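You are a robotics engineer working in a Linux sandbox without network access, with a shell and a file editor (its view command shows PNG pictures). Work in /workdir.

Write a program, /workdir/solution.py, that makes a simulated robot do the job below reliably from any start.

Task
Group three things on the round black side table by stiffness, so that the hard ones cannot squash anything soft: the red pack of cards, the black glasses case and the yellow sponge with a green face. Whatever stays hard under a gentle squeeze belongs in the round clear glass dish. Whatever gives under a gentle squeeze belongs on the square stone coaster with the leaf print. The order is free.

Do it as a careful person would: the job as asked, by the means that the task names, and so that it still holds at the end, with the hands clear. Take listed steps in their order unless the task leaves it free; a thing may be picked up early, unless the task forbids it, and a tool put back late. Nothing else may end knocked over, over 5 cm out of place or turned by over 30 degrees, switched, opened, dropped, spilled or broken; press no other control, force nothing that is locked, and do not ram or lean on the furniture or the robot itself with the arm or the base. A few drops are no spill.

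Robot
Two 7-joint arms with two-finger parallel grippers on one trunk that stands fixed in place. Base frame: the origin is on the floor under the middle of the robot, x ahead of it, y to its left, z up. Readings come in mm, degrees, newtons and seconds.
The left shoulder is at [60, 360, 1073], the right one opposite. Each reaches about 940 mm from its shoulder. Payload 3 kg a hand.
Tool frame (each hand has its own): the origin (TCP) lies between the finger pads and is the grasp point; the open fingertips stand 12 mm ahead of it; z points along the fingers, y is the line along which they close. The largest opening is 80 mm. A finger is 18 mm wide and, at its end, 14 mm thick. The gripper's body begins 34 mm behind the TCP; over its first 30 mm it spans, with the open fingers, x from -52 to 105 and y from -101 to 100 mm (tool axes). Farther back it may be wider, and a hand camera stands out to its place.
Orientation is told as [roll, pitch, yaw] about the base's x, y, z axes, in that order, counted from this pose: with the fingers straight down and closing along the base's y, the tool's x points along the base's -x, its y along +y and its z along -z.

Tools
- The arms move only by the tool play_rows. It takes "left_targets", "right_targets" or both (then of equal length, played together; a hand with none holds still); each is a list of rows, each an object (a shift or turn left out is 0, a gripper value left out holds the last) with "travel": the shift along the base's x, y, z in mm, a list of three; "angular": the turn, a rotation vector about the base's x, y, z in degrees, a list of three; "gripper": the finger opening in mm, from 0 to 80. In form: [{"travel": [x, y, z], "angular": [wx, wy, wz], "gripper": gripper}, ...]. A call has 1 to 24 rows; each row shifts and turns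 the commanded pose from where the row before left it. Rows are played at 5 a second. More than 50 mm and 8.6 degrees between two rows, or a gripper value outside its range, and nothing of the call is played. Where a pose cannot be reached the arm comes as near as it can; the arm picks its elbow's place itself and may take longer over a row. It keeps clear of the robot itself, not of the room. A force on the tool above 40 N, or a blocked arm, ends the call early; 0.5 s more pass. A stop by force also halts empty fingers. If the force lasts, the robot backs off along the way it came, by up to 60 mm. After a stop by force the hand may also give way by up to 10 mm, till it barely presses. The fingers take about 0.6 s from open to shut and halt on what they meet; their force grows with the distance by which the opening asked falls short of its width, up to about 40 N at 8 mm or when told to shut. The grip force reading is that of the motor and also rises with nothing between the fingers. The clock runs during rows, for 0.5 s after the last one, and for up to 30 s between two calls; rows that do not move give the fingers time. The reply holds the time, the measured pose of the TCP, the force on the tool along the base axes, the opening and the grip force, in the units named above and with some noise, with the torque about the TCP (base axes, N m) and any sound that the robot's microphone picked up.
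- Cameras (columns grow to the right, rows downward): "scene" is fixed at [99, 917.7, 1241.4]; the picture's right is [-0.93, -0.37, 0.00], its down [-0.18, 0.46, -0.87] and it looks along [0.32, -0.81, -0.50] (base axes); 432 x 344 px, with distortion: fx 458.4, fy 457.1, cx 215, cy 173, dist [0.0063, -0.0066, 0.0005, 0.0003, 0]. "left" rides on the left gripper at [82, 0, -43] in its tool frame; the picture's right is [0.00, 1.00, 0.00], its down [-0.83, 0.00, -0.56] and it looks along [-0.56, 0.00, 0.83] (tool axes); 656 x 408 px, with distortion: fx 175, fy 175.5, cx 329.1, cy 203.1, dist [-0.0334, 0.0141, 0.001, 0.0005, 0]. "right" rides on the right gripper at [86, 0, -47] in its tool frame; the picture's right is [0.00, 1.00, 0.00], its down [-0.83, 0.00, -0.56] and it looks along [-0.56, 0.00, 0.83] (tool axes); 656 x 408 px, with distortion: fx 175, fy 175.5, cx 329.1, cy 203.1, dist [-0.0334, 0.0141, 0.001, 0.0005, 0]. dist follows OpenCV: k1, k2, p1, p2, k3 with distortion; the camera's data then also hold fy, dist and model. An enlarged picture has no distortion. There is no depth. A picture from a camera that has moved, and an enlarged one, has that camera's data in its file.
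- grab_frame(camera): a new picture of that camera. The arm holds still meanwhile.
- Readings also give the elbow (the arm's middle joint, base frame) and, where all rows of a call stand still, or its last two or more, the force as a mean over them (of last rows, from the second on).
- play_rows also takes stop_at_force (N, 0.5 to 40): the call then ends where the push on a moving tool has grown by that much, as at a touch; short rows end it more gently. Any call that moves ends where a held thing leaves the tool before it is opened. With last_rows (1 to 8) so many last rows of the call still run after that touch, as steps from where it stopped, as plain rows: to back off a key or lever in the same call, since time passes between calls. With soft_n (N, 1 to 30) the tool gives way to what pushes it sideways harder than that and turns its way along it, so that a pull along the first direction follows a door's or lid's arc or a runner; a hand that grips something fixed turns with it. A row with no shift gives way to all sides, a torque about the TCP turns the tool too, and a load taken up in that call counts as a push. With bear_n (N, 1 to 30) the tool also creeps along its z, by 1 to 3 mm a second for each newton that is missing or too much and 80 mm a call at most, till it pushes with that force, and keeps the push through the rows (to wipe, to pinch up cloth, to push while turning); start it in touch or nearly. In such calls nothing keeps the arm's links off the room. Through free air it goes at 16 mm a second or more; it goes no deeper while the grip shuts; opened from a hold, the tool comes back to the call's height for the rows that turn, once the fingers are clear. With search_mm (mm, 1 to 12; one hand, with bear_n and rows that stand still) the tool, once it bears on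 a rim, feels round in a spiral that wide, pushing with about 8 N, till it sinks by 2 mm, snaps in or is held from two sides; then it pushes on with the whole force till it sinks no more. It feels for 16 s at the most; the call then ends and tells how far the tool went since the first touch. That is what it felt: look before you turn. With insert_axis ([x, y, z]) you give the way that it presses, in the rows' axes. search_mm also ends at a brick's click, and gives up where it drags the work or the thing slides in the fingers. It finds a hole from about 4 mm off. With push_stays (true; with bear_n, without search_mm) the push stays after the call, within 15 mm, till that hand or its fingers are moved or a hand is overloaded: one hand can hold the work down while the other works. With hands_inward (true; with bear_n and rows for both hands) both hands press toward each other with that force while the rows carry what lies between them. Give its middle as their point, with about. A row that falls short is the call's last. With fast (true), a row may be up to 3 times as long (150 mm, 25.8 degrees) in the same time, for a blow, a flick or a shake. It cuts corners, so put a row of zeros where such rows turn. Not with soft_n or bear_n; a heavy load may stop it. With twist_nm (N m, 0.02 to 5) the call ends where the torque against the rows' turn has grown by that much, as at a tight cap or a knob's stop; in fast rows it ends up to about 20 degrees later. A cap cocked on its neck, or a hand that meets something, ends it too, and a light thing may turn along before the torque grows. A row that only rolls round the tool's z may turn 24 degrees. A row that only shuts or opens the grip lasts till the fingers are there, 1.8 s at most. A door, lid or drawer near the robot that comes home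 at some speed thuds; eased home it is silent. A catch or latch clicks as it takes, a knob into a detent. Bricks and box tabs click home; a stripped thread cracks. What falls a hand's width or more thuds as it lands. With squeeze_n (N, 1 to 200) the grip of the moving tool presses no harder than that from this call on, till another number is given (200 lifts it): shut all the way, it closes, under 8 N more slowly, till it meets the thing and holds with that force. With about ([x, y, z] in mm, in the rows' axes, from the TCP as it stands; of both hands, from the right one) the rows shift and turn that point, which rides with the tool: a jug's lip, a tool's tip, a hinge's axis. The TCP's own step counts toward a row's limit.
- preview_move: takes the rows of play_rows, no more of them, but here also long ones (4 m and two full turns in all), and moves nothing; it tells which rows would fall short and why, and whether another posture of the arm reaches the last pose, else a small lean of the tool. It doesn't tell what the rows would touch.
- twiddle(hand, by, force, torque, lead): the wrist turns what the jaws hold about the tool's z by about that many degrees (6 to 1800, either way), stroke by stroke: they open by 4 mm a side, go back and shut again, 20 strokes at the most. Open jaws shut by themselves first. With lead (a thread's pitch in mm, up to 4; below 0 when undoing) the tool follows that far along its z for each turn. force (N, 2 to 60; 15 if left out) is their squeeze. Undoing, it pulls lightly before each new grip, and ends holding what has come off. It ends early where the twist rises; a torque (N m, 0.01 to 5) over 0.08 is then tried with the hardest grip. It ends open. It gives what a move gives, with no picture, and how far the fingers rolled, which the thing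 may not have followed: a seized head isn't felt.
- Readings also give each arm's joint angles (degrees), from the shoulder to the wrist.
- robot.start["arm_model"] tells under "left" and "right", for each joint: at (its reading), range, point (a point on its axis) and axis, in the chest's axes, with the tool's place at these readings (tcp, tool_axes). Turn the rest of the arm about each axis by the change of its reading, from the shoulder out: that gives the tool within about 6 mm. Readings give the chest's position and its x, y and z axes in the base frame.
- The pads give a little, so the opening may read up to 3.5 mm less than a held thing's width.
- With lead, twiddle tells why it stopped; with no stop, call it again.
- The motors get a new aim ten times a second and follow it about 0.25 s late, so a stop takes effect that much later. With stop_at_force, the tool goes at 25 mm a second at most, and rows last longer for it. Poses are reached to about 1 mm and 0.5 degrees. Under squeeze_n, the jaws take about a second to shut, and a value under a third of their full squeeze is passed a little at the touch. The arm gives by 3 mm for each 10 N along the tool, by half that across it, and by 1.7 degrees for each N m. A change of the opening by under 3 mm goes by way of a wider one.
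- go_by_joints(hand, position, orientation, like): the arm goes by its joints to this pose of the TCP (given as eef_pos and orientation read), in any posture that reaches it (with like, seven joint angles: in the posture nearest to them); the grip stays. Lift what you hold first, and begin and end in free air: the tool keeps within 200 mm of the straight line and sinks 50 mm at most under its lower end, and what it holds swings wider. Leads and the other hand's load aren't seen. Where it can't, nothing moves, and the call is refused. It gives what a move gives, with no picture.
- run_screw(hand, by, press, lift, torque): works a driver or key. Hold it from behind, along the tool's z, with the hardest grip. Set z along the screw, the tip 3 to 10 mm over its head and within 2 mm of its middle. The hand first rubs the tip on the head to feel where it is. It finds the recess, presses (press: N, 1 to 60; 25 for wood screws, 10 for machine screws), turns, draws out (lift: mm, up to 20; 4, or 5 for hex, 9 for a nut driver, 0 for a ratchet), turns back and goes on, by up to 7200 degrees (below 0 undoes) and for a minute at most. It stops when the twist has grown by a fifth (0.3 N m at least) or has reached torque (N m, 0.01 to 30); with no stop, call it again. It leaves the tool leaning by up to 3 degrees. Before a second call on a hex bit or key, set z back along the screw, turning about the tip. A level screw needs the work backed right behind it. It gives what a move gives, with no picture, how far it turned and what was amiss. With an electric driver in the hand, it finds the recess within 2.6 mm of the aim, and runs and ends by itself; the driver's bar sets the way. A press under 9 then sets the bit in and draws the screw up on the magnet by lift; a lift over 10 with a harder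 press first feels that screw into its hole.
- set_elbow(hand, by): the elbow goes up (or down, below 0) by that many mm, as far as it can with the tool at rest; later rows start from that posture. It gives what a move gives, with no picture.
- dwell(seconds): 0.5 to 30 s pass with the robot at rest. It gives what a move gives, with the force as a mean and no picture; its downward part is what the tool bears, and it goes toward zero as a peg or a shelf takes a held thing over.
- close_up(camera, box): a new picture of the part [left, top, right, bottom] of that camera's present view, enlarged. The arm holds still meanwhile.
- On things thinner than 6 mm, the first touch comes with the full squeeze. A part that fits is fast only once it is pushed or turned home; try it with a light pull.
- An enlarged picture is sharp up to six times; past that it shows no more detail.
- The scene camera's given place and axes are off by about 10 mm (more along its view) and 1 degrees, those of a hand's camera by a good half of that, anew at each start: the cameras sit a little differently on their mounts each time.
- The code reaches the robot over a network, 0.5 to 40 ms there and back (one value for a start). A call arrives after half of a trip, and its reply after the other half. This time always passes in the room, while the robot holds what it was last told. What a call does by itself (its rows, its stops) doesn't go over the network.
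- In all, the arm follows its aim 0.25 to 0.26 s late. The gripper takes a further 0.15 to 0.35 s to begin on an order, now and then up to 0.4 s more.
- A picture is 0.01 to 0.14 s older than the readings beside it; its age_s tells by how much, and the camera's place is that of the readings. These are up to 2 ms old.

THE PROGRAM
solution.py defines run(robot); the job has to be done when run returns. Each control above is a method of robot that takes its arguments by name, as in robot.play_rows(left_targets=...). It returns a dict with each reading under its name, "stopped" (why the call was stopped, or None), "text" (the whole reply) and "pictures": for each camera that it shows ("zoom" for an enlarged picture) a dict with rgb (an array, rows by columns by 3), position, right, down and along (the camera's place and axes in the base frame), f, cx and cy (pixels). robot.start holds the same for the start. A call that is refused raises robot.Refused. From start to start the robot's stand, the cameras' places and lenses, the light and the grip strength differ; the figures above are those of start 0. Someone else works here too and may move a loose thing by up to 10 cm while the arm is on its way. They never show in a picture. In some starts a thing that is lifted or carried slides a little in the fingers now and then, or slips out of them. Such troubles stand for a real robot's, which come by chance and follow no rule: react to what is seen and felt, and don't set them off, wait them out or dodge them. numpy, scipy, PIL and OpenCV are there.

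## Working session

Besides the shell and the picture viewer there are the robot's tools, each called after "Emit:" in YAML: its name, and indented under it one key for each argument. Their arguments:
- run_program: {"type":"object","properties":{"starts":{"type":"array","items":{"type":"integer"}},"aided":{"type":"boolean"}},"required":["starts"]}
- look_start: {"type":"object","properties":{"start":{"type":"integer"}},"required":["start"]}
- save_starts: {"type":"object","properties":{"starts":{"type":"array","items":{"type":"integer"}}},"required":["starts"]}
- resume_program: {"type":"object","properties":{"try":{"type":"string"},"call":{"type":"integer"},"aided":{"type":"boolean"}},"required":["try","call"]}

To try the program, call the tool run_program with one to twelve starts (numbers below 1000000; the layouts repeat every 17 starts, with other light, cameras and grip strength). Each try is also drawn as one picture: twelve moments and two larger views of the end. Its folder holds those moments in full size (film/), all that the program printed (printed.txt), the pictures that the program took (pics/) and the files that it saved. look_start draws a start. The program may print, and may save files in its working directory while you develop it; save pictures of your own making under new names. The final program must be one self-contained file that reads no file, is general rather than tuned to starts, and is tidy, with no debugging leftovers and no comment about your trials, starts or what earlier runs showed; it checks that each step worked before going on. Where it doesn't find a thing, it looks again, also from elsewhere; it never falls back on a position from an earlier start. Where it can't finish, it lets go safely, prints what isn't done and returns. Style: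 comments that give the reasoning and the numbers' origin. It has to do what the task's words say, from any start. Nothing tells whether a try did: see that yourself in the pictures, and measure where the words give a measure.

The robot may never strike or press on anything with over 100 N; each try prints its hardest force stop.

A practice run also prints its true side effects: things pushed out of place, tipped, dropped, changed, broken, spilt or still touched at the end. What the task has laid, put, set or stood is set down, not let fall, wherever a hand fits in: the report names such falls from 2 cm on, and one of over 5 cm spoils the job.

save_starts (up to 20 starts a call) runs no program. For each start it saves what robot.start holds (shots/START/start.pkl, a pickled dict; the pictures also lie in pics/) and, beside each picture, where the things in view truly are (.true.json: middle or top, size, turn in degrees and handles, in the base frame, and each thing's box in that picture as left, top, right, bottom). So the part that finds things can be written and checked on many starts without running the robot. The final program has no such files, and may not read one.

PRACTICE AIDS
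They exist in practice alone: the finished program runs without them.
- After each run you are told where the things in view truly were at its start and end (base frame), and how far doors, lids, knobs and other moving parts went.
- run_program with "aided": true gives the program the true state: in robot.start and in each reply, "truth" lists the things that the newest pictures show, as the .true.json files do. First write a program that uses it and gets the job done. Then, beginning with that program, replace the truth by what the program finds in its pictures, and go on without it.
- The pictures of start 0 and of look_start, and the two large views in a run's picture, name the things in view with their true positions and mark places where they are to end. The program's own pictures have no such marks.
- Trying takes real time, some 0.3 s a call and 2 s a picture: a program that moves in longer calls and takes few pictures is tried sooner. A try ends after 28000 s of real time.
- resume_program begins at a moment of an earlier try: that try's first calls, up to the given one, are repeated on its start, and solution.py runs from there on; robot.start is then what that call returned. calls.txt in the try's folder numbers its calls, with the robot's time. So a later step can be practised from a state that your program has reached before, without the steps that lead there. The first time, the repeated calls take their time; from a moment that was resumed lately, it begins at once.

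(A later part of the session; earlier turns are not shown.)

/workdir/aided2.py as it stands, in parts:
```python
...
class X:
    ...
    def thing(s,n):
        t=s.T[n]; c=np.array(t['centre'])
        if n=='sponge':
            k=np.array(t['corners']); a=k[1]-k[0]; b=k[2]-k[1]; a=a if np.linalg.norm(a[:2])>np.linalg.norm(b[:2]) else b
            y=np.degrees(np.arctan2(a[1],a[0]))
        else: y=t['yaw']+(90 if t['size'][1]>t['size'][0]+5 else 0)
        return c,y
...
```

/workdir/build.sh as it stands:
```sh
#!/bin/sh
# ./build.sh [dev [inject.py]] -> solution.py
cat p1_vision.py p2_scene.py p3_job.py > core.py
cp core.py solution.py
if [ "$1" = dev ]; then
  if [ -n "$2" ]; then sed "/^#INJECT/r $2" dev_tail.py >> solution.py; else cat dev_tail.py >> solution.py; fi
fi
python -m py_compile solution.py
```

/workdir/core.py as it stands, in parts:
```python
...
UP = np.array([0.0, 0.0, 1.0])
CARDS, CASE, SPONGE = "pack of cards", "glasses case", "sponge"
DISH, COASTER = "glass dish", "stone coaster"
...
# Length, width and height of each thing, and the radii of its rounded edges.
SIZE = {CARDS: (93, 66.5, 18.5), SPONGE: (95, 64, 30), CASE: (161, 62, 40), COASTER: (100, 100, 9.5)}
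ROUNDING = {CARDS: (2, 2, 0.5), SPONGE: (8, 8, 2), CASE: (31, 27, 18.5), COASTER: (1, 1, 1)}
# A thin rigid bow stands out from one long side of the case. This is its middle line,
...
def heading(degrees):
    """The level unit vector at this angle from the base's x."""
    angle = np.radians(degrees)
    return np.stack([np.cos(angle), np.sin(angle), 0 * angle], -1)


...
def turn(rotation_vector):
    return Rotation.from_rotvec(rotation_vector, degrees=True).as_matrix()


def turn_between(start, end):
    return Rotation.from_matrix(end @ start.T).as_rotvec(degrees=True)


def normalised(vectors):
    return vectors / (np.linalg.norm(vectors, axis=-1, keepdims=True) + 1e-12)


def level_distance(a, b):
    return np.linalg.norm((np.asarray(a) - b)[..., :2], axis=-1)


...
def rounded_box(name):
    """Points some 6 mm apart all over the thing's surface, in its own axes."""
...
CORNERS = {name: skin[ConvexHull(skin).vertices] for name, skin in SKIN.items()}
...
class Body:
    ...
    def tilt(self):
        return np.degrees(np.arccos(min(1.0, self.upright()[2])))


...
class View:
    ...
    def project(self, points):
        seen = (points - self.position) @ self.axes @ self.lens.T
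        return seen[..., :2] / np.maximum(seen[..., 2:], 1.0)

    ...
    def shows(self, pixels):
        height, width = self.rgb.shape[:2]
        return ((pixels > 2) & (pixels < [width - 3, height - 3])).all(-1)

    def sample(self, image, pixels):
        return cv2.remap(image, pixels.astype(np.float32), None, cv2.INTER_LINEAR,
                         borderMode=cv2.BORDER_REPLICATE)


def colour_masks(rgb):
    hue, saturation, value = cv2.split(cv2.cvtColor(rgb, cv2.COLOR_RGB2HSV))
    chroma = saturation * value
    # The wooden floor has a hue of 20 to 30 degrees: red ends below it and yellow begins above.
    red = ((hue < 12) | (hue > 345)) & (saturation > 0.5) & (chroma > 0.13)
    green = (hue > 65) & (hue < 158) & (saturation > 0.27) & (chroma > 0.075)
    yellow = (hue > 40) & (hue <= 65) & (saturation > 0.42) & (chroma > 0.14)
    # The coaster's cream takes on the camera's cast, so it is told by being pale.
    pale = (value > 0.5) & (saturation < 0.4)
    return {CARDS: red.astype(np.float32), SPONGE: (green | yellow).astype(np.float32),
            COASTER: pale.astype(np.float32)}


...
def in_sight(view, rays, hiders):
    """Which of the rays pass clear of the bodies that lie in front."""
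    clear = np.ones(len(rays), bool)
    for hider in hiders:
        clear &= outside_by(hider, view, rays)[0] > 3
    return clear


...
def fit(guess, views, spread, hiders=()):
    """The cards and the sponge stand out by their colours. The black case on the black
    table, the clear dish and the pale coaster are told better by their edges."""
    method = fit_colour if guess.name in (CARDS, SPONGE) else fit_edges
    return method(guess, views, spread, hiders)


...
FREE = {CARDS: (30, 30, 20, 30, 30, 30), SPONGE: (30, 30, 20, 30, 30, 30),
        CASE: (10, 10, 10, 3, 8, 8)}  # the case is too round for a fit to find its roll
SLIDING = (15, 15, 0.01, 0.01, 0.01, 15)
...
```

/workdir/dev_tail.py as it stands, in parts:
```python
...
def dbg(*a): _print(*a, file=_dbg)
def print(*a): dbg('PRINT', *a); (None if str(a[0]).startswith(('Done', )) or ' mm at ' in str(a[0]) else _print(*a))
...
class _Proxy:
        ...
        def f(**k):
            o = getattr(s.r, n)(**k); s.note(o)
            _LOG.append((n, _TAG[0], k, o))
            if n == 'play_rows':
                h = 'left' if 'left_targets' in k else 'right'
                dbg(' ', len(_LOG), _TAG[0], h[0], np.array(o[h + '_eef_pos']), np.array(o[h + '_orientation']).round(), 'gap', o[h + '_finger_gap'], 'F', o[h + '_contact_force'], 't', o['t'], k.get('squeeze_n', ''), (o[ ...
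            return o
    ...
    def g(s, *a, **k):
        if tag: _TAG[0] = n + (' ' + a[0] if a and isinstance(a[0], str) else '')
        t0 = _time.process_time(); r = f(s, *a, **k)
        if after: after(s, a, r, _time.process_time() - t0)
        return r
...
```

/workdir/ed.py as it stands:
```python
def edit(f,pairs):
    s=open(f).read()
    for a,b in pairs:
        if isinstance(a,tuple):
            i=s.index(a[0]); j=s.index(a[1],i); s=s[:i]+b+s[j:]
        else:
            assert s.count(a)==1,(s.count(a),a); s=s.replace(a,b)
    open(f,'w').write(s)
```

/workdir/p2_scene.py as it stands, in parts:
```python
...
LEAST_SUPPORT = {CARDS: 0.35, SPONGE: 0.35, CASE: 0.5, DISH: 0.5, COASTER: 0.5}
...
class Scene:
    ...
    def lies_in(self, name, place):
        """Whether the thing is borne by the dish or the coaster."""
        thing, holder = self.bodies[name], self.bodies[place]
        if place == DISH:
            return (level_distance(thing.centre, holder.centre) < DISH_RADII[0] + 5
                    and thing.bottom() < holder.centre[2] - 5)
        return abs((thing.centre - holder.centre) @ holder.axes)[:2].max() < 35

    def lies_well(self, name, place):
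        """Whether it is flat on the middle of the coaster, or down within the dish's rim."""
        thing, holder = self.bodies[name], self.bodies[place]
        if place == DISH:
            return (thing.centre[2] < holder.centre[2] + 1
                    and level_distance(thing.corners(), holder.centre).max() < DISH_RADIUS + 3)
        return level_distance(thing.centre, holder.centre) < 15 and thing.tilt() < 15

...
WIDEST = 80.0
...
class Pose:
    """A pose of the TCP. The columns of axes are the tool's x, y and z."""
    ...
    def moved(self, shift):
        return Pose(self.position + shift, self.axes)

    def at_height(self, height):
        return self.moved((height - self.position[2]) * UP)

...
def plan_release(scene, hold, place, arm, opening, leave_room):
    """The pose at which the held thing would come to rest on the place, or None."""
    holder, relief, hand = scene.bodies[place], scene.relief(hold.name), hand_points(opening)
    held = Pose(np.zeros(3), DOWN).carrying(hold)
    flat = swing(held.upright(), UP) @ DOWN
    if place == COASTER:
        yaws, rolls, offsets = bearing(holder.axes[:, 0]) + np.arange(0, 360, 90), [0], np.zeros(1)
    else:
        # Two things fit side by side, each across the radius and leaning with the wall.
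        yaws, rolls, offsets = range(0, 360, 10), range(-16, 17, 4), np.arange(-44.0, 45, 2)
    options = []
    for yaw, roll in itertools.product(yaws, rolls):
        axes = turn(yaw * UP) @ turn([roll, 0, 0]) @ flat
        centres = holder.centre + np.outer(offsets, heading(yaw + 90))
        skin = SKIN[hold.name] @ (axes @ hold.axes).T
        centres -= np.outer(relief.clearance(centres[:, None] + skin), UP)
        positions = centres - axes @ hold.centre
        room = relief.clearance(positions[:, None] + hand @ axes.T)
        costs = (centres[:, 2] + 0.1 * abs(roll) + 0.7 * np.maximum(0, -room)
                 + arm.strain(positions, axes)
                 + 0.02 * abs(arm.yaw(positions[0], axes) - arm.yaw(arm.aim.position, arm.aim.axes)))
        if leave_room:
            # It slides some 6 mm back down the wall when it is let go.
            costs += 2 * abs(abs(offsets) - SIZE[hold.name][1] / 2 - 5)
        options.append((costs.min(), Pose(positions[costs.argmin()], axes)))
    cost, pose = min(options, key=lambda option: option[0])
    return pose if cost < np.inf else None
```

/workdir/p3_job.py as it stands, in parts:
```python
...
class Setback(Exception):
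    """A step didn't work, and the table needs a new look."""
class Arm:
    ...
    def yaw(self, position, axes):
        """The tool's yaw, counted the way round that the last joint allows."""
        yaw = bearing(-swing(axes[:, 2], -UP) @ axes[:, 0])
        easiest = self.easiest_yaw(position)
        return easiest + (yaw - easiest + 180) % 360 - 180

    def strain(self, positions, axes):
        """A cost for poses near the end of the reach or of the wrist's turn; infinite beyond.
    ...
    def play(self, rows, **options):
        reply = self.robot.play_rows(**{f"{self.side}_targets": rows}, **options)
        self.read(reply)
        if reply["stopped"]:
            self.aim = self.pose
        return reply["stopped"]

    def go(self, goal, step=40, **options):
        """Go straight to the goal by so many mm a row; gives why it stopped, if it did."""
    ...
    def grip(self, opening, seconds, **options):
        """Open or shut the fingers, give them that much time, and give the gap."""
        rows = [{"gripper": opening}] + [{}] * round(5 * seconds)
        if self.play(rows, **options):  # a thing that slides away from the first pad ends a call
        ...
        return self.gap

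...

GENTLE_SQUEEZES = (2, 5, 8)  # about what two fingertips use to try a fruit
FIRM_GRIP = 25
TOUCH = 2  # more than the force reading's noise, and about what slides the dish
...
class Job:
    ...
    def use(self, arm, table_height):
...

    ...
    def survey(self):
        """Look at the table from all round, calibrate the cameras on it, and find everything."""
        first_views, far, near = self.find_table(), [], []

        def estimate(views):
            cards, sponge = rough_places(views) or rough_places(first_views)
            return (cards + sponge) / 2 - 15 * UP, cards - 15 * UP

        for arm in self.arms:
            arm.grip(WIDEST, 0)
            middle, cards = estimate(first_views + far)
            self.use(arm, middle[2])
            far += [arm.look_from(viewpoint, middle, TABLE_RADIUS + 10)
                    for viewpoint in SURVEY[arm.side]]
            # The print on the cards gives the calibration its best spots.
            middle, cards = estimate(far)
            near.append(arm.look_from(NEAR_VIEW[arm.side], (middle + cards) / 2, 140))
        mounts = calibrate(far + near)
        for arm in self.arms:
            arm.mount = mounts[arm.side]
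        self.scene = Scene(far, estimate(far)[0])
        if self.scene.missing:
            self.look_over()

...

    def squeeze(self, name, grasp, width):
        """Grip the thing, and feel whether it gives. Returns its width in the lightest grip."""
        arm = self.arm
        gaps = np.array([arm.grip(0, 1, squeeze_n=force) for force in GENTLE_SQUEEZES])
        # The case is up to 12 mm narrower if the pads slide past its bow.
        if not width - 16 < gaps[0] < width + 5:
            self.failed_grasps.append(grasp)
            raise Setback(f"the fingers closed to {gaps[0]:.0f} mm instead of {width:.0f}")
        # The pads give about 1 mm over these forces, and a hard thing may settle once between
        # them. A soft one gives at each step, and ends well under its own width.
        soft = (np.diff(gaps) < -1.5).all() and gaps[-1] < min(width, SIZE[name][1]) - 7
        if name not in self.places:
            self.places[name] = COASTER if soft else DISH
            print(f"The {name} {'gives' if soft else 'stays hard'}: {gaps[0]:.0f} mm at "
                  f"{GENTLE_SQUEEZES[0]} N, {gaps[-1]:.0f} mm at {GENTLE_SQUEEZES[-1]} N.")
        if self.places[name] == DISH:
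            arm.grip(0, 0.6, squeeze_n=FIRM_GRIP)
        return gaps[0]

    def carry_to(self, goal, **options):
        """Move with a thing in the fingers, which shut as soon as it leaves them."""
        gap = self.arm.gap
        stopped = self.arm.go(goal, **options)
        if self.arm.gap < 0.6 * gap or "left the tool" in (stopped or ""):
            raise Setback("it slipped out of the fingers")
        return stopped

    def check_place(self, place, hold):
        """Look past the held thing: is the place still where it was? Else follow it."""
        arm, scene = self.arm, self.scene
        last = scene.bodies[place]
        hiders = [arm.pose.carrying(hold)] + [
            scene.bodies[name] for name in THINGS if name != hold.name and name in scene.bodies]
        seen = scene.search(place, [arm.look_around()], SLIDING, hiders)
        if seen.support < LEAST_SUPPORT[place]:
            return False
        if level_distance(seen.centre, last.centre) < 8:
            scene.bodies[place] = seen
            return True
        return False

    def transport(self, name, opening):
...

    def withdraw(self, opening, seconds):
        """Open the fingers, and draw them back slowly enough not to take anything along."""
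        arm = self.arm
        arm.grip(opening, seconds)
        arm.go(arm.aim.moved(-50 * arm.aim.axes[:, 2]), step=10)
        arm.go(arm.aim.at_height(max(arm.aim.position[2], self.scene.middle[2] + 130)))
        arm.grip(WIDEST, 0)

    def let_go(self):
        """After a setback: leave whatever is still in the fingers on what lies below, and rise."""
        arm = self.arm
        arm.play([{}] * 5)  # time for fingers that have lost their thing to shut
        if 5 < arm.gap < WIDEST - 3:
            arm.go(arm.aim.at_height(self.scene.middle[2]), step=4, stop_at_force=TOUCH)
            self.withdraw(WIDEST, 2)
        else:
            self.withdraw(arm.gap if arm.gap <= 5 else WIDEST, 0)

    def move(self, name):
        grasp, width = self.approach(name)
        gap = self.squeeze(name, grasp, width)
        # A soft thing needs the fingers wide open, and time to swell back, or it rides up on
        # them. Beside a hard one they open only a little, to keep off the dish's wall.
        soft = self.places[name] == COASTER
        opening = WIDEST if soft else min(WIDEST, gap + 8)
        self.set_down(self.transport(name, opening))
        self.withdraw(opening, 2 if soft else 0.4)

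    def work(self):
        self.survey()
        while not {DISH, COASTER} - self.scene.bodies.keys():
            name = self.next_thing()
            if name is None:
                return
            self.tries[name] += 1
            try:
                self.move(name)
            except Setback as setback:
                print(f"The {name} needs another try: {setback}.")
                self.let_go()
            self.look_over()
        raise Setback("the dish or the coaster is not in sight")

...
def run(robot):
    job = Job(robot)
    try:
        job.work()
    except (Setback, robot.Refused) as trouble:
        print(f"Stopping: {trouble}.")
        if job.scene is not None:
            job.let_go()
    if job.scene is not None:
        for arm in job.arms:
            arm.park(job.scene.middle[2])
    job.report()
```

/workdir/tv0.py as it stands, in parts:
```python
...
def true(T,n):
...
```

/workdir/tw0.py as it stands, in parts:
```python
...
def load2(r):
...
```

View /workdir/v/a.png

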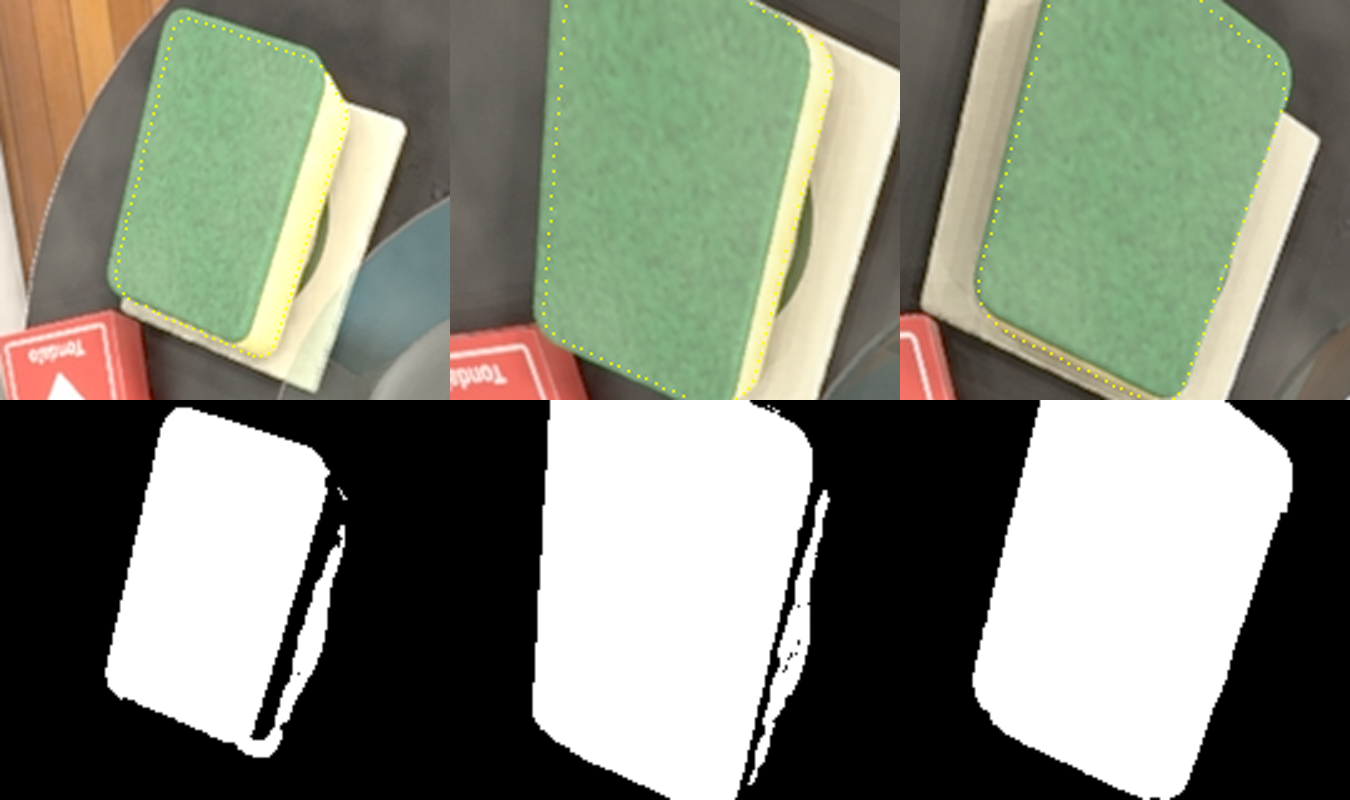

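```bash
cd /workdir && export OMP_NUM_THREADS=1 && cat > tw2.py <<'E'
from tw0 import *
import matplotlib; matplotlib.use('Agg')
E
python -c "import matplotlib" 2>&1; cat > tw2.py <<'E'
from tw0 import *
def hsv(v): return cv2.cvtColor(cv2.GaussianBlur(v.rgb.astype(np.float32)/255,(0,0),.7),cv2.COLOR_RGB2HSV)
P=np.zeros((600,900,3),np.uint8); Y=[];C=[]
for r in sorted(glob.glob('runs/00[79]_*')):
    o=load2(r); ys=[];cs=[]
    for t,v,T,p,n in o:
        if t not in('survey','look_over'): continue
        H=hsv(v); s=true(T,SPONGE); c=true(T,COASTER)
        if t=='survey':
            pts=c.centre+np.array([[x,y,5] for x in(-45,-42,42,45) for y in np.arange(-44,45,4)])@c.axes.T
            px=v.project(pts); ok=v.shows(px)&in_sight(v,normalised(pts-v.position),[s,true(T,CARDS),true(T,CASE)])
            if ok.any(): cs.append(v.sample(H,px[ok][None])[0])
        for sg in(1,-1):
          for ax,hw,hl in((1,31,38),(0,46,22)):
            nrm=sg*s.axes[:,ax]; pts=np.array([s.centre+nrm*hw+a*s.axes[:,1-ax]+z*UP for a in np.linspace(-hl,hl,9) for z in(-6,-3,0)])
            if normalised(v.position-s.centre)@nrm>0.3:
                px=v.project(pts); ok=v.shows(px)
                if ok.any(): ys.append(v.sample(H,px[ok][None])[0])
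    ys=np.vstack(ys);cs=np.vstack(cs); Y.append(ys);C.append(cs)
    print(r[-7:],'side h',np.percentile(ys[:,0],[5,50,95]),'s',np.percentile(ys[:,1]*100,[5,25,50,95]),' coaster h',np.percentile(cs[:,0],[5,50,95]),'s',np.percentile(cs[:,1]*100,[50,95,99]))
for A,col in((np.vstack(Y),(0,255,255)),(np.vstack(C),(255,100,100))):
    for h,s,v in A: cv2.circle(P,(int(h*6),int(599-s*600)),1,tuple(int(k*max(v,.3)) for k in col),-1)
for h in range(0,150,10): cv2.putText(P,str(h),(h*6,595),0,.4,(255,255,255))
for s in range(1,10): cv2.putText(P,str(s/10),(0,600-s*60),0,.4,(255,255,255))
cv2.imwrite('v/a.png',P)
E
python tw2.py
```

```text
Traceback (most recent call last):
  File "<string>", line 1, in <module>
    import matplotlib
ModuleNotFoundError: No module named 'matplotlib'
_start0 side h [41.9 45.4 49.2] s [55.5 58.7 60.9 63.3]  coaster h [34.2 43.2 45.4] s [25.3 33.6 34.1]
_start1 side h [45.1 47.1 59.9] s [35.9 43.3 54.  57. ]  coaster h [46.2 50.5 61.6] s [13.  17.  17.6]
_start2 side h [45.4 47.9 51.3] s [52.4 54.2 55.8 60.8]  coaster h [44.3 47.1 49.8] s [22.1 23.6 24. ]
start14 side h [45.1 49.7 75.3] s [40.3 46.5 52.1 58.5]  coaster h [44.9 47.  49.5] s [17.7 19.3 20. ]
start16 side h [48.2 51.9 61.5] s [38.3 45.3 49.3 55.9]  coaster h [51.3 57.  62.3] s [13.4 15.1 15.9]
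start17 side h [45.1 53.2 71.9] s [27.6 37.8 47.2 57.9]  coaster h [ 43.6  56.7 145. ] s [12.5 18.2 18.8]
start20 side h [40.1 51.7 60.3] s [34.5 42.3 49.8 63.1]  coaster h [34.5 55.3 60.1] s [15.  29.3 30.6]
start21 side h [ 43.1  50.5 113.1] s [34.  41.3 51.6 62.3]  coaster h [45.  51.1 58.8] s [15.9 24.5 25.4]
start22 side h [43.5 48.7 60.5] s [34.3 43.3 53.1 60.7]  coaster h [41.8 43.3 57.6] s [20.2 21.9 22.8]
start23 side h [47.9 54.5 78.1] s [31.8 37.2 45.7 55.8]  coaster h [46.5 56.9 65.7] s [13.  15.5 16.5]
start24 side h [41.2 46.5 56.1] s [44.5 48.5 53.  59.2]  coaster h [32.5 46.1 52.8] s [15.  22.8 23.7]
start25 side h [44.6 49.2 56.4] s [48.1 52.6 55.9 59.9]  coaster h [42.2 52.9 60.1] s [19.1 27.4 27.7]
start26 side h [42.3 48.8 61.6] s [32.1 40.3 51.  62. ]  coaster h [42.1 45.8 54.8] s [18.5 22.5 23.4]
start27 side h [  1.7  48.3 208.3] s [ 1.3 34.7 56.2 74. ]  coaster h [47.  49.2 51.8] s [18.  19.3 19.9]
start28 side h [43.4 47.9 60.3] s [38.1 47.1 56.3 60.4]  coaster h [40.9 46.7 52. ] s [19.2 23.4 24.2]
```

View /workdir/v/a.png

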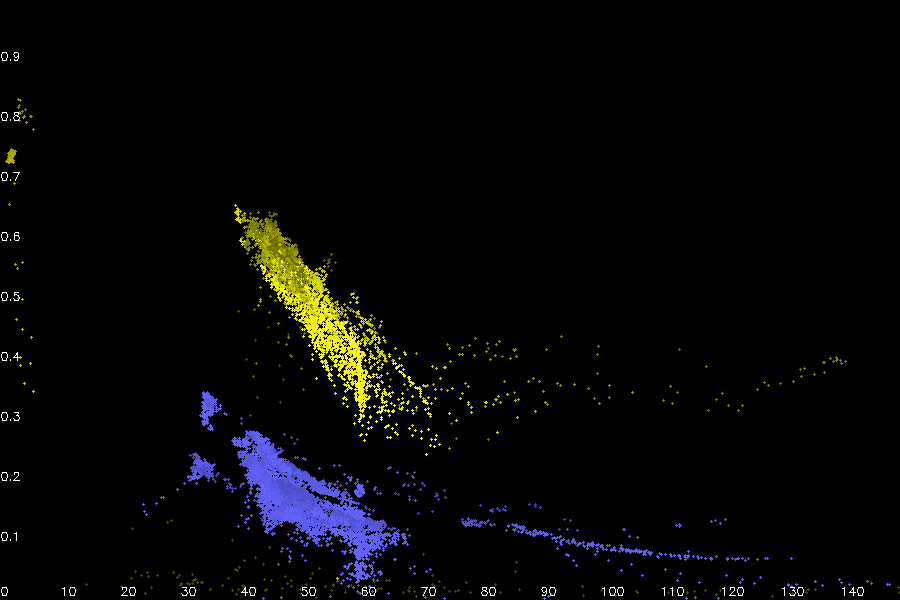

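```bash
cd /workdir && export OMP_NUM_THREADS=1 && python - <<'E'
from ed import edit
edit('p1_vision.py',[(("    yellow = (hue > 40)","    return {CARDS: red"),
'''    # In bright light the yellow pales and its hue rises. The coaster's cream does the same,
    # but has under half the saturation.
    yellow = ((hue > 39) & (hue <= 65) & (chroma > 0.14)
              & (saturation > np.interp(hue, (39, 58), (0.44, 0.25))))
    pale = (value > 0.5) & (saturation < 0.4) & ~yellow
''')])
E
./build.sh dev; cat > tw3.py <<'E'
from tw0 import *
import core
for r in sorted(glob.glob('runs/00[79]_*')):
    o=load2(r); S=[x for x in o if x[0]=='survey']; far=[S[i][1] for i in(0,1,2,4,5,6)]
    groups=[(far,S[0][2])]; L=[x for x in o if x[0]=='look_over']; g=[]
    for x in L:
        if g and x[4]-g[-1][4]>4: groups.append(([y[1] for y in g[:3]],g[0][2])); g=[]
        g.append(x)
    groups.append(([y[1] for y in g[:3]],g[0][2]))
    s=r[-7:]
    for V,T in groups[:3]:
        t=true(T,SPONGE); b=fit(t,V,FREE[SPONGE]); f=fit(t,V,SLIDING); dz=fit(true(T,CARDS),V,FREE[CARDS]).centre[2]-T[CARDS]['centre'][2]
        s+=f' | dz {b.centre[2]-t.centre[2]:4.1f} ({dz:4.1f}) tilt {b.tilt():2.0f} sup {b.support:.2f} flat {f.support:.2f}'
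    print(s)
E
python tw3.py
```

```text
_start0 | dz  4.3 ( 1.0) tilt  4 sup 0.70 flat 0.61 | dz  2.4 ( 0.1) tilt  7 sup 0.81 flat 0.71 | dz  3.2 ( 1.4) tilt 10 sup 0.78 flat 0.64
_start1 | dz  1.7 ( 0.5) tilt  3 sup 0.80 flat 0.76 | dz  2.3 (-0.8) tilt  2 sup 0.81 flat 0.73 | dz  0.9 ( 0.7) tilt 10 sup 0.78 flat 0.75
_start2 | dz  3.5 ( 2.3) tilt  3 sup 0.79 flat 0.68 | dz  3.8 ( 0.5) tilt  2 sup 0.83 flat 0.71 | dz  4.2 ( 1.0) tilt  2 sup 0.84 flat 0.69
start14 | dz  1.1 ( 0.5) tilt  3 sup 0.85 flat 0.82 | dz  3.1 ( 0.1) tilt  2 sup 0.80 flat 0.70 | dz  3.4 (-0.1) tilt  2 sup 0.77 flat 0.67
start16 | dz  2.2 ( 1.1) tilt  3 sup 0.87 flat 0.80 | dz  3.2 (-0.1) tilt  2 sup 0.79 flat 0.67 | dz  3.8 (-0.8) tilt  1 sup 0.80 flat 0.66
start17 | dz  2.1 ( 0.0) tilt  2 sup 0.80 flat 0.75 | dz  4.4 ( 0.7) tilt  1 sup 0.77 flat 0.61 | dz  3.3 ( 0.6) tilt  1 sup 0.79 flat 0.67
start20 | dz  3.0 ( 0.4) tilt  1 sup 0.78 flat 0.70 | dz  3.5 ( 1.4) tilt  6 sup 0.75 flat 0.57 | dz  4.9 (-1.2) tilt  1 sup 0.78 flat 0.56
start21 | dz  4.3 ( 3.6) tilt  5 sup 0.77 flat 0.62 | dz  5.9 ( 1.6) tilt  4 sup 0.76 flat 0.50 | dz  5.6 ( 1.8) tilt  6 sup 0.72 flat 0.50
start22 | dz  1.3 ( 1.3) tilt  3 sup 0.84 flat 0.80 | dz  3.5 (-0.9) tilt  4 sup 0.74 flat 0.66 | dz  3.8 ( 0.3) tilt  1 sup 0.81 flat 0.66
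start23 | dz  3.8 ( 2.4) tilt  2 sup 0.84 flat 0.72 | dz  3.4 (-0.6) tilt  2 sup 0.74 flat 0.64 | dz  4.0 ( 1.1) tilt  1 sup 0.76 flat 0.64
start24 | dz  1.5 ( 0.6) tilt  3 sup 0.87 flat 0.82 | dz  3.1 ( 1.6) tilt  3 sup 0.73 flat 0.66 | dz  3.9 (-1.9) tilt  1 sup 0.78 flat 0.61
start25 | dz  4.0 ( 3.4) tilt  2 sup 0.84 flat 0.71 | dz  5.6 ( 1.0) tilt  3 sup 0.73 flat 0.49 | dz  4.7 ( 2.1) tilt  1 sup 0.78 flat 0.58
start26 | dz  1.2 (-0.3) tilt  3 sup 0.75 flat 0.72 | dz  4.5 ( 0.6) tilt  2 sup 0.77 flat 0.56 | dz  3.9 (-1.0) tilt  2 sup 0.80 flat 0.64
start27 | dz  3.8 ( 3.0) tilt  3 sup 0.85 flat 0.71 | dz  3.3 (-0.4) tilt  6 sup 0.89 flat 0.77 | dz  2.1 (-0.1) tilt  7 sup 0.69 flat 0.58
start28 | dz  2.3 ( 0.9) tilt  4 sup 0.87 flat 0.78 | dz  3.9 ( 0.4) tilt  3 sup 0.77 flat 0.65 | dz  3.7 (-0.3) tilt  2 sup 0.81 flat 0.67
```

```bash
cd /workdir && export OMP_NUM_THREADS=1 && cat > tw4.py <<'E'
from tw0 import *
import core
def groups_of(r):
    o=load2(r); S=[x for x in o if x[0]=='survey']; far=[S[i][1] for i in(0,1,2,4,5,6)] if len(S)>=8 else None
    groups=[(far,S[0][2])]; L=[x for x in o if x[0]=='look_over']; g=[]
    for x in L:
        if g and x[4]-g[-1][4]>4: groups.append(([y[1] for y in g[:3]],g[0][2])); g=[]
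        g.append(x)
    groups.append(([y[1] for y in g[:3]],g[0][2])); return groups
if __name__=='__main__':
  G=[groups_of(r)[:2] for r in sorted(glob.glob('runs/00[79]_*')) if not r.endswith('27')]
  for size,rd in [((95,64,30),(8,8,2)),((95,64,34),(8,8,2)),((97,66,30),(8,8,2)),((97,66,34),(8,8,2)),((96,66,34),(8,8,5)),((97,67,36),(8,8,6)),((97,67,36),(6,6,6)),((96,66,36),(4,4,4)),((95,65,34),(4,4,4)),((97,66,37),(8,8,3))]:
    core.SIZE[SPONGE]=size; core.ROUNDING[SPONGE]=rd; sk=core.rounded_box(SPONGE); core.CORNERS[SPONGE]=sk[ConvexHull(sk).vertices]
    R=np.array([[ (lambda b:(b.centre[2]-T[SPONGE]['centre'][2],b.tilt(),b.support*100))(fit(true(T,SPONGE),V,FREE[SPONGE])) for V,T in g] for g in G])
    print(size,rd,R.mean(0).ravel(),R.std(0).ravel())
E
python tw4.py
```

```text
(95, 64, 30) (8, 8, 2) [ 2.6  2.8 81.2  3.8  3.1 77.1] [1.2 0.9 4.8 1.  1.6 3.2]
(95, 64, 34) (8, 8, 2) [ 1.2  2.2 86.4  2.4  3.5 80.8] [1.3 1.4 5.1 0.9 1.3 3.2]
(97, 66, 30) (8, 8, 2) [ 0.7  2.1 85.9  0.8  3.1 77.4] [1.2 1.2 3.5 1.4 1.5 4.2]
(97, 66, 34) (8, 8, 2) [-0.5  2.1 85.  -0.4  1.9 82.4] [1.4 1.3 3.5 1.3 1.5 4. ]
(96, 66, 34) (8, 8, 5) [ 0.4  1.5 86.6  0.6  2.4 82.2] [1.3 0.9 3.2 1.5 1.3 3.8]
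(97, 67, 36) (8, 8, 6) [-1.2  3.1 77.6 -1.7  3.2 82.2] [1.5 1.7 3.6 1.2 1.5 3.8]
(97, 67, 36) (6, 6, 6) [-1.9  3.3 73.9 -2.5  3.6 81. ] [1.5 1.9 3.7 1.3 1.5 4.6]
(96, 66, 36) (4, 4, 4) [-2.3  3.6 76.3 -2.3  2.6 84.4] [1.7 1.8 3.3 1.2 1.4 4.3]
(95, 65, 34) (4, 4, 4) [-0.3  2.  84.1  0.2  3.  86. ] [1.4 1.3 3.8 1.1 1.  3.2]
(97, 66, 37) (8, 8, 3) [-1.7  3.3 79.9 -2.   2.2 84.7] [1.5 1.7 3.5 1.2 1.5 4.2]
```

```bash
cd /workdir && export OMP_NUM_THREADS=1 && grep -n "interp(hue" p1_vision.py; grep -h -A3 "left the tool" runs/009_*/dbg.txt | cut -c1-150 | head -20; python - <<'E'
from ed import edit
edit('p1_vision.py',[
('''SIZE = {CARDS: (93, 66.5, 18.5), SPONGE: (95, 64, 30), CASE: (161, 62, 40), COASTER: (100, 100, 9.5)}
ROUNDING = {CARDS: (2, 2, 0.5), SPONGE: (8, 8, 2),''','''SIZE = {CARDS: (93, 66.5, 18.5), SPONGE: (95, 65, 34), CASE: (161, 62, 40),
        COASTER: (100, 100, 9.5)}
ROUNDING = {CARDS: (2, 2, 0.5), SPONGE: (4, 4, 4),''')])
edit('p2_scene.py',[
('''        return abs((thing.centre - holder.centre) @ holder.axes)[:2].max() < 35
''','''        # With its middle 25 mm off, half the coaster's half width, two thirds are still on it.
        return abs((thing.centre - holder.centre) @ holder.axes)[:2].max() < 25
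'''),
("< 15 and thing.tilt() < 15","< 15 and thing.tilt() < 20"),
('''        costs = (centres[:, 2] + 0.1 * abs(roll) + 0.7 * np.maximum(0, -room)
                 + arm.strain(positions, axes)
                 + 0.02 * abs(arm.yaw(positions[0], axes) - arm.yaw(arm.aim.position, arm.aim.axes)))
''','''        wrist_turn = arm.yaw(positions[0], axes) - arm.yaw(arm.aim.position, arm.aim.axes)
        costs = (centres[:, 2] + 0.1 * abs(roll) + 0.7 * np.maximum(0, -room)
                 + arm.strain(positions, axes) + 0.02 * abs(wrist_turn))
''')])
edit('p3_job.py',[
("GENTLE_SQUEEZES = (2, 5, 8)  # about what two fingertips use to try a fruit",
 "GENTLE_SQUEEZES = (2, 5, 8, 11, 14)  # about what two fingertips use to try a fruit"),
(("    def squeeze(self","    def carry_to"),'''    def squeeze(self, name, grasp, width):
        """Grip the thing, and feel whether it gives. Returns its width in the lightest grip."""
        arm = self.arm
        gaps = [arm.grip(0, 1, squeeze_n=GENTLE_SQUEEZES[0])]
        # The case is up to 12 mm narrower if the pads slide past its bow.
        if not width - 16 < gaps[0] < width + 5:
            self.failed_grasps.append(grasp)
            raise Setback(f"the fingers closed to {gaps[0]:.0f} mm instead of {width:.0f}")
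        # One step proves nothing: a hard thing may settle between the pads, and the first touch
        # may dent a soft one ahead of the next step. So squeeze on till two steps in a row and
        # the width agree. The pads alone give under 1 mm a step, and 3.5 mm at the most.
        for force in GENTLE_SQUEEZES[1:]:
            gaps.append(arm.grip(0, 1, squeeze_n=force))
            signs = [*(np.diff(gaps[-3:]) < -1.5), gaps[-1] < min(width, SIZE[name][1]) - 7]
            if len(signs) == 3 and len(set(signs)) == 1:
                break
        else:
            if any(signs[:2]) and name not in self.places:
                self.failed_grasps.append(grasp)
                raise Setback("the squeeze was unclear")
        if name not in self.places:
            self.places[name] = COASTER if all(signs) else DISH
            print(f"The {name} {'gives' if all(signs) else 'stays hard'}: {gaps[0]:.0f} mm at "
                  f"{GENTLE_SQUEEZES[0]} N, {gaps[-1]:.0f} mm at {force} N.")
        if self.places[name] == DISH:
            arm.grip(0, 0.6, squeeze_n=FIRM_GRIP)
        return gaps[0]

'''),
('''"""Look past the held thing: is the place still where it was? Else follow it."""''','''"""Look past the held thing: is the place still where it was?"""'''),
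('''        if seen.support < LEAST_SUPPORT[place]:
            return False
        if level_distance(seen.centre, last.centre) < 8:
            scene.bodies[place] = seen
            return True
        return False
''','''        return seen.support >= LEAST_SUPPORT[place] and level_distance(seen.centre, last.centre) < 8
'''),
(("    def withdraw(self","    def move(self"),'''    def withdraw(self, opening, seconds):
        """Open the fingers, and draw them back slowly enough not to take anything along.
        They are wide open before they are high enough for a thing to fall far."""
        arm = self.arm
        arm.grip(opening, seconds)
        back = -arm.aim.axes[:, 2]
        arm.go(arm.aim.moved(12 * back), step=10)
        arm.grip(WIDEST, 0.4)
        arm.go(arm.aim.moved(38 * back), step=10)
        arm.go(arm.aim.at_height(max(arm.aim.position[2], self.scene.middle[2] + 130)))

    def let_go(self):
        """After a setback: leave whatever is still in the fingers on what lies below, and rise."""
        arm = self.arm
        arm.play([{}] * 8)  # time for fingers that have lost their thing to shut
        holding = 2 < arm.gap < WIDEST - 3
        if holding:
            arm.go(arm.aim.at_height(self.scene.middle[2]), step=4, stop_at_force=TOUCH)
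        self.withdraw(WIDEST, 2 if holding else 0)

'''),
("            except Setback as setback:","            except (Setback, self.robot.Refused) as setback:"),
('''    except (Setback, robot.Refused) as trouble:
''','''    except Exception as trouble:  # whatever it is, nothing may be left in the fingers
'''),
])
E
./build.sh dev; awk 'length>100{print FILENAME": "FNR": "length}' core.py
```

```text
163:              & (saturation > np.interp(hue, (39, 58), (0.44, 0.25))))
  102 transport glasses case l [640.9  30.  624.7] [  -0.   -0. -104.] gap 0.3 F [-1.2, 0.0, 0.3] t 184.6  stopped in row 5 (left hand): the held thin
PRINT The glasses case needs another try: it slipped out of the fingers.
  103 let_go l [640.8  30.  624.7] [  -0.   -0. -104.] gap 0.3 F [-0.3, 0.5, -0.1] t 186.1  
  104 withdraw l [640.9  30.1 624.7] [  -0.   -0. -104.] gap 0.3 F [-0.4, 0.1, 0.8] t 186.8  
--
  55 transport pack of cards r [654.5 -95.1 624. ] [-0. -0. 45.] gap 0.1 F [-0.3, 0.2, 0.2] t 108.9  stopped in row 5 (right hand): the held thing lef
PRINT The pack of cards needs another try: it slipped out of the fingers.
  56 let_go r [654.5 -95.1 623.9] [-0. -0. 45.] gap 0.1 F [-0.3, -0.4, -0.5] t 110.4  
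  57 withdraw r [654.5 -95.1 623.9] [-0. -0. 45.] gap 0.1 F [0.2, -0.3, 0.1] t 111.1  
--
  101 transport glasses case l [581.   74.2 628. ] [   4.    0. -127.] gap 0.1 F [-0.2, -0.1, 0.4] t 181.5  stopped in row 9 (left hand): the held thi
PRINT The glasses case needs another try: it slipped out of the fingers.
  102 let_go l [582.   73.5 628.2] [   4.    0. -127.] gap 0.1 F [0.5, 0.5, 0.6] t 183.1  
  103 withdraw l [582.   73.5 628.3] [   4.    0. -127.] gap 0.1 F [-0.3, -0.2, 0.1] t 183.8  
```

```bash
cd /workdir
cat > inject.py <<'E'
_rng = [None]
def _r(job):
    if _rng[0] is None: _rng[0] = np.random.default_rng(int(job.robot.start['pictures']['left']['rgb'].sum()))
    return _rng[0]
_ct, _n = Job.carry_to, [0]
def _carry(s, goal, **o):
    r = _r(s); a = s.arm
    if o.get('step') == 20 and level_distance(goal.position, a.aim.position) > 30 and _n[0] < 3 and r.random() < DROP:
        _n[0] += 1; f = r.uniform(0, .9)
        a.go(Pose(a.aim.position + f * (goal.position - a.aim.position), turn(f * turn_between(a.aim.axes, goal.axes)) @ a.aim.axes), step=20)
        dbg('INJECT drop at', round(f, 2)); a.grip(80, 1.5); a.go(a.aim.moved(30 * UP)); a.grip(0, .4, squeeze_n=25); raise Setback('test drop')
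    return _ct(s, goal, **o)
Job.carry_to = _carry
_mv, _m = Job.move, [0]
def _move(s, name):
    r = _r(s)
    if _m[0] < 2 and r.random() < SHIFT:
        _m[0] += 1; n = r.choice([name, name, COASTER if name == SPONGE else DISH]); b = s.scene.bodies[n]; d = r.uniform(10, 100) * heading(r.uniform(0, 360))
        s.scene.bodies[n] = replace(b, centre=b.centre + d, axes=turn(r.uniform(-20, 20) * UP) @ b.axes); dbg('INJECT shift', n, d)
    return _mv(s, name)
Job.move = _move
DROP, SHIFT = 0.45, 0.3
E
./build.sh dev
```

```text
(no output)
```

Emit:
run_program:
  starts: [21,27,29,30,31,32,33,34,35,36,37,38]
  aided: true

```text
start 21: the program ran to its end; ended at 177 s after 97 calls; force stops 0; side effects: none; picture: runs/010_start21/film.png
truly, at the start (base frame, mm): sponge middle [508.0, 129.0, 557.0]; stone coaster middle [500.0, -40.0, 540.0], turned -163.0 degrees; pack of cards middle [619.0, -60.0, 544.0], turned -45.0 degrees; glass dish middle [508.0, 129.0, 557.0], turned -160.0 degrees; glasses case middle [682.0, 67.0, 555.0], turned -105.0 degrees
truly, at the end (base frame, mm): sponge middle [499.0, -42.0, 561.0]; stone coaster middle [500.0, -40.0, 540.0], turned -163.0 degrees; pack of cards middle [476.0, 148.0, 559.0], turned -29.0 degrees; glass dish middle [508.0, 129.0, 557.0], turned -160.0 degrees; glasses case middle [528.0, 120.0, 569.0], turned -119.0 degrees

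start 27: the program ran to its end; ended at 180 s after 97 calls; force stops 0; side effects: none; picture: runs/010_start27/film.png
truly, at the start (base frame, mm): sponge middle [544.0, 94.0, 557.0]; stone coaster middle [535.0, -76.0, 540.0], turned -163.0 degrees; pack of cards middle [654.0, -95.0, 544.0], turned -45.0 degrees; glass dish middle [544.0, 94.0, 557.0], turned -160.0 degrees; glasses case middle [718.0, 32.0, 555.0], turned -105.0 degrees
truly, at the end (base frame, mm): sponge middle [533.0, -76.0, 561.0]; stone coaster middle [535.0, -76.0, 540.0], turned -163.0 degrees; pack of cards middle [516.0, 116.0, 557.0], turned -40.0 degrees; glass dish middle [544.0, 95.0, 557.0], turned -160.0 degrees; glasses case middle [565.0, 80.0, 569.0], turned -129.0 degrees

start 29: the program ran to its end; ended at 400 s after 239 calls; force stops 0; side effects: glasses case was dropped, not set down; glasses case was let fall 7 cm into its place; picture: runs/010_start29/film.png
truly, at the start (base frame, mm): sponge middle [544.0, 94.0, 557.0]; stone coaster middle [535.0, -76.0, 540.0], turned -163.0 degrees; pack of cards middle [654.0, -95.0, 544.0], turned -45.0 degrees; glass dish middle [544.0, 94.0, 557.0], turned -160.0 degrees; glasses case middle [718.0, 32.0, 555.0], turned -105.0 degrees
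truly, at the end (base frame, mm): sponge middle [537.0, -76.0, 561.0]; stone coaster middle [535.0, -76.0, 540.0], turned -163.0 degrees; pack of cards middle [517.0, 102.0, 556.0], turned -35.0 degrees; glass dish middle [544.0, 85.0, 557.0], turned -154.0 degrees; glasses case middle [681.0, 48.0, 555.0], turned -103.0 degrees
The glasses case needs another try: it slipped out of the fingers.
The glasses case needs another try: it slipped out of the fingers.
The glasses case needs another try: it slipped out of the fingers.
The glasses case needs another try: the fingers met something on the way down.
The glasses case needs another try: the fingers met something on the way down.
The glasses case needs another try: the fingers met something on the way down.
The glasses case needs another try: the fingers met something on the way down.
The glasses case needs another try: the fingers met something on the way down.
NOT DONE: the glasses case is not in its place.

start 30: the program ran to its end; ended at 182 s after 97 calls; force stops 0; side effects: none; picture: runs/010_start30/film.png
truly, at the start (base frame, mm): sponge middle [508.0, 129.0, 557.0]; stone coaster middle [500.0, -40.0, 540.0], turned -163.0 degrees; pack of cards middle [619.0, -60.0, 544.0], turned -45.0 degrees; glass dish middle [508.0, 129.0, 557.0], turned -160.0 degrees; glasses case middle [682.0, 67.0, 555.0], turned -105.0 degrees
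truly, at the end (base frame, mm): sponge middle [499.0, -40.0, 561.0]; stone coaster middle [500.0, -40.0, 540.0], turned -163.0 degrees; pack of cards middle [539.0, 111.0, 558.0], turned -30.0 degrees; glass dish middle [507.0, 130.0, 557.0], turned -160.0 degrees; glasses case middle [485.0, 145.0, 570.0], turned -121.0 degrees

start 31: the program ran to its end; ended at 193 s after 103 calls; force stops 0; side effects: none; picture: runs/010_start31/film.png
truly, at the start (base frame, mm): sponge middle [544.0, 94.0, 557.0]; stone coaster middle [535.0, -76.0, 540.0], turned -163.0 degrees; pack of cards middle [654.0, -95.0, 544.0], turned -45.0 degrees; glass dish middle [544.0, 94.0, 557.0], turned -160.0 degrees; glasses case middle [718.0, 32.0, 555.0], turned -105.0 degrees
truly, at the end (base frame, mm): sponge middle [535.0, -77.0, 561.0]; stone coaster middle [535.0, -76.0, 540.0], turned -163.0 degrees; pack of cards middle [571.0, 78.0, 556.0], turned -31.0 degrees; glass dish middle [543.0, 95.0, 557.0], turned -160.0 degrees; glasses case middle [517.0, 110.0, 571.0], turned -120.0 degrees
NOT DONE: the pack of cards was not found.

start 32: the program ran to its end; ended at 179 s after 97 calls; force stops 0; side effects: none; picture: runs/010_start32/film.png
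truly, at the start (base frame, mm): sponge middle [544.0, 94.0, 557.0]; stone coaster middle [535.0, -76.0, 540.0], turned -163.0 degrees; pack of cards middle [654.0, -95.0, 544.0], turned -45.0 degrees; glass dish middle [544.0, 94.0, 557.0], turned -160.0 degrees; glasses case middle [718.0, 32.0, 555.0], turned -105.0 degrees
truly, at the end (base frame, mm): sponge middle [534.0, -76.0, 561.0]; stone coaster middle [535.0, -76.0, 540.0], turned -163.0 degrees; pack of cards middle [565.0, 68.0, 556.0], turned -47.0 degrees; glass dish middle [544.0, 93.0, 557.0], turned -159.0 degrees; glasses case middle [523.0, 111.0, 570.0], turned -134.0 degrees

start 33: the program ran to its end; ended at 176 s after 96 calls; force stops 0; side effects: none; picture: runs/010_start33/film.png
truly, at the start (base frame, mm): sponge middle [544.0, 94.0, 557.0]; stone coaster middle [535.0, -76.0, 540.0], turned -163.0 degrees; pack of cards middle [654.0, -95.0, 544.0], turned -45.0 degrees; glass dish middle [544.0, 94.0, 557.0], turned -160.0 degrees; glasses case middle [718.0, 32.0, 555.0], turned -105.0 degrees
truly, at the end (base frame, mm): sponge middle [535.0, -76.0, 561.0]; stone coaster middle [535.0, -76.0, 540.0], turned -163.0 degrees; pack of cards middle [581.0, 88.0, 559.0], turned -11.0 degrees; glass dish middle [544.0, 94.0, 557.0], turned -160.0 degrees; glasses case middle [517.0, 100.0, 567.0], turned -100.0 degrees

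start 34: the program ran to its end; ended at 179 s after 97 calls; force stops 0; side effects: none; picture: runs/010_start34/film.png
truly, at the start (base frame, mm): sponge middle [473.0, 94.0, 557.0]; stone coaster middle [465.0, -76.0, 540.0], turned -163.0 degrees; pack of cards middle [583.0, -95.0, 544.0], turned -45.0 degrees; glass dish middle [473.0, 94.0, 557.0], turned -160.0 degrees; glasses case middle [647.0, 32.0, 555.0], turned -105.0 degrees; plain lumbar cushion middle [997.0, 26.0, 844.0]; lattice cushion middle [959.0, 140.0, 617.0]
truly, at the end (base frame, mm): sponge middle [465.0, -77.0, 561.0]; stone coaster middle [465.0, -76.0, 540.0], turned -163.0 degrees; pack of cards middle [445.0, 115.0, 557.0], turned -40.0 degrees; glass dish middle [473.0, 94.0, 557.0], turned -160.0 degrees; glasses case middle [495.0, 78.0, 569.0], turned -130.0 degrees

start 35: the program ran to its end; ended at 180 s after 97 calls; force stops 0; side effects: none; picture: runs/010_start35/film.png
truly, at the start (base frame, mm): sponge middle [508.0, 129.0, 557.0]; stone coaster middle [500.0, -40.0, 540.0], turned -163.0 degrees; pack of cards middle [619.0, -60.0, 544.0], turned -45.0 degrees; glass dish middle [508.0, 129.0, 557.0], turned -160.0 degrees; glasses case middle [682.0, 67.0, 555.0], turned -105.0 degrees
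truly, at the end (base frame, mm): sponge middle [500.0, -40.0, 561.0]; stone coaster middle [500.0, -40.0, 540.0], turned -163.0 degrees; pack of cards middle [544.0, 124.0, 558.0], turned -11.0 degrees; glass dish middle [508.0, 129.0, 557.0], turned -160.0 degrees; glasses case middle [481.0, 136.0, 569.0], turned -101.0 degrees

start 36: the program ran to its end; ended at 179 s after 97 calls; force stops 0; side effects: none; picture: runs/010_start36/film.png
truly, at the start (base frame, mm): sponge middle [544.0, 94.0, 557.0]; stone coaster middle [535.0, -76.0, 540.0], turned -163.0 degrees; pack of cards middle [654.0, -95.0, 544.0], turned -45.0 degrees; glass dish middle [544.0, 94.0, 557.0], turned -160.0 degrees; glasses case middle [718.0, 32.0, 555.0], turned -105.0 degrees
truly, at the end (base frame, mm): sponge middle [534.0, -75.0, 561.0]; stone coaster middle [535.0, -76.0, 540.0], turned -163.0 degrees; pack of cards middle [568.0, 76.0, 556.0], turned -41.0 degrees; glass dish middle [541.0, 97.0, 557.0], turned -160.0 degrees; glasses case middle [520.0, 118.0, 569.0], turned -131.0 degrees

start 37: the program ran to its end; ended at 179 s after 97 calls; force stops 0; side effects: none; picture: runs/010_start37/film.png
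truly, at the start (base frame, mm): sponge middle [473.0, 94.0, 557.0]; stone coaster middle [465.0, -76.0, 540.0], turned -163.0 degrees; pack of cards middle [583.0, -95.0, 544.0], turned -45.0 degrees; glass dish middle [473.0, 94.0, 557.0], turned -160.0 degrees; glasses case middle [647.0, 32.0, 555.0], turned -105.0 degrees
truly, at the end (base frame, mm): sponge middle [465.0, -77.0, 561.0]; stone coaster middle [465.0, -76.0, 540.0], turned -163.0 degrees; pack of cards middle [447.0, 114.0, 556.0], turned -41.0 degrees; glass dish middle [473.0, 94.0, 557.0], turned -160.0 degrees; glasses case middle [494.0, 76.0, 570.0], turned -130.0 degrees

start 38: the program ran to its end; ended at 178 s after 97 calls; force stops 0; side effects: none; picture: runs/010_start38/film.png
truly, at the start (base frame, mm): sponge middle [508.0, 129.0, 557.0]; stone coaster middle [500.0, -40.0, 540.0], turned -163.0 degrees; pack of cards middle [619.0, -60.0, 544.0], turned -45.0 degrees; glass dish middle [508.0, 129.0, 557.0], turned -160.0 degrees; glasses case middle [682.0, 67.0, 555.0], turned -105.0 degrees
truly, at the end (base frame, mm): sponge middle [500.0, -41.0, 561.0]; stone coaster middle [500.0, -40.0, 540.0], turned -163.0 degrees; pack of cards middle [538.0, 112.0, 559.0], turned -30.0 degrees; glass dish middle [505.0, 132.0, 557.0], turned -160.0 degrees; glasses case middle [482.0, 145.0, 567.0], turned -120.0 degrees
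```

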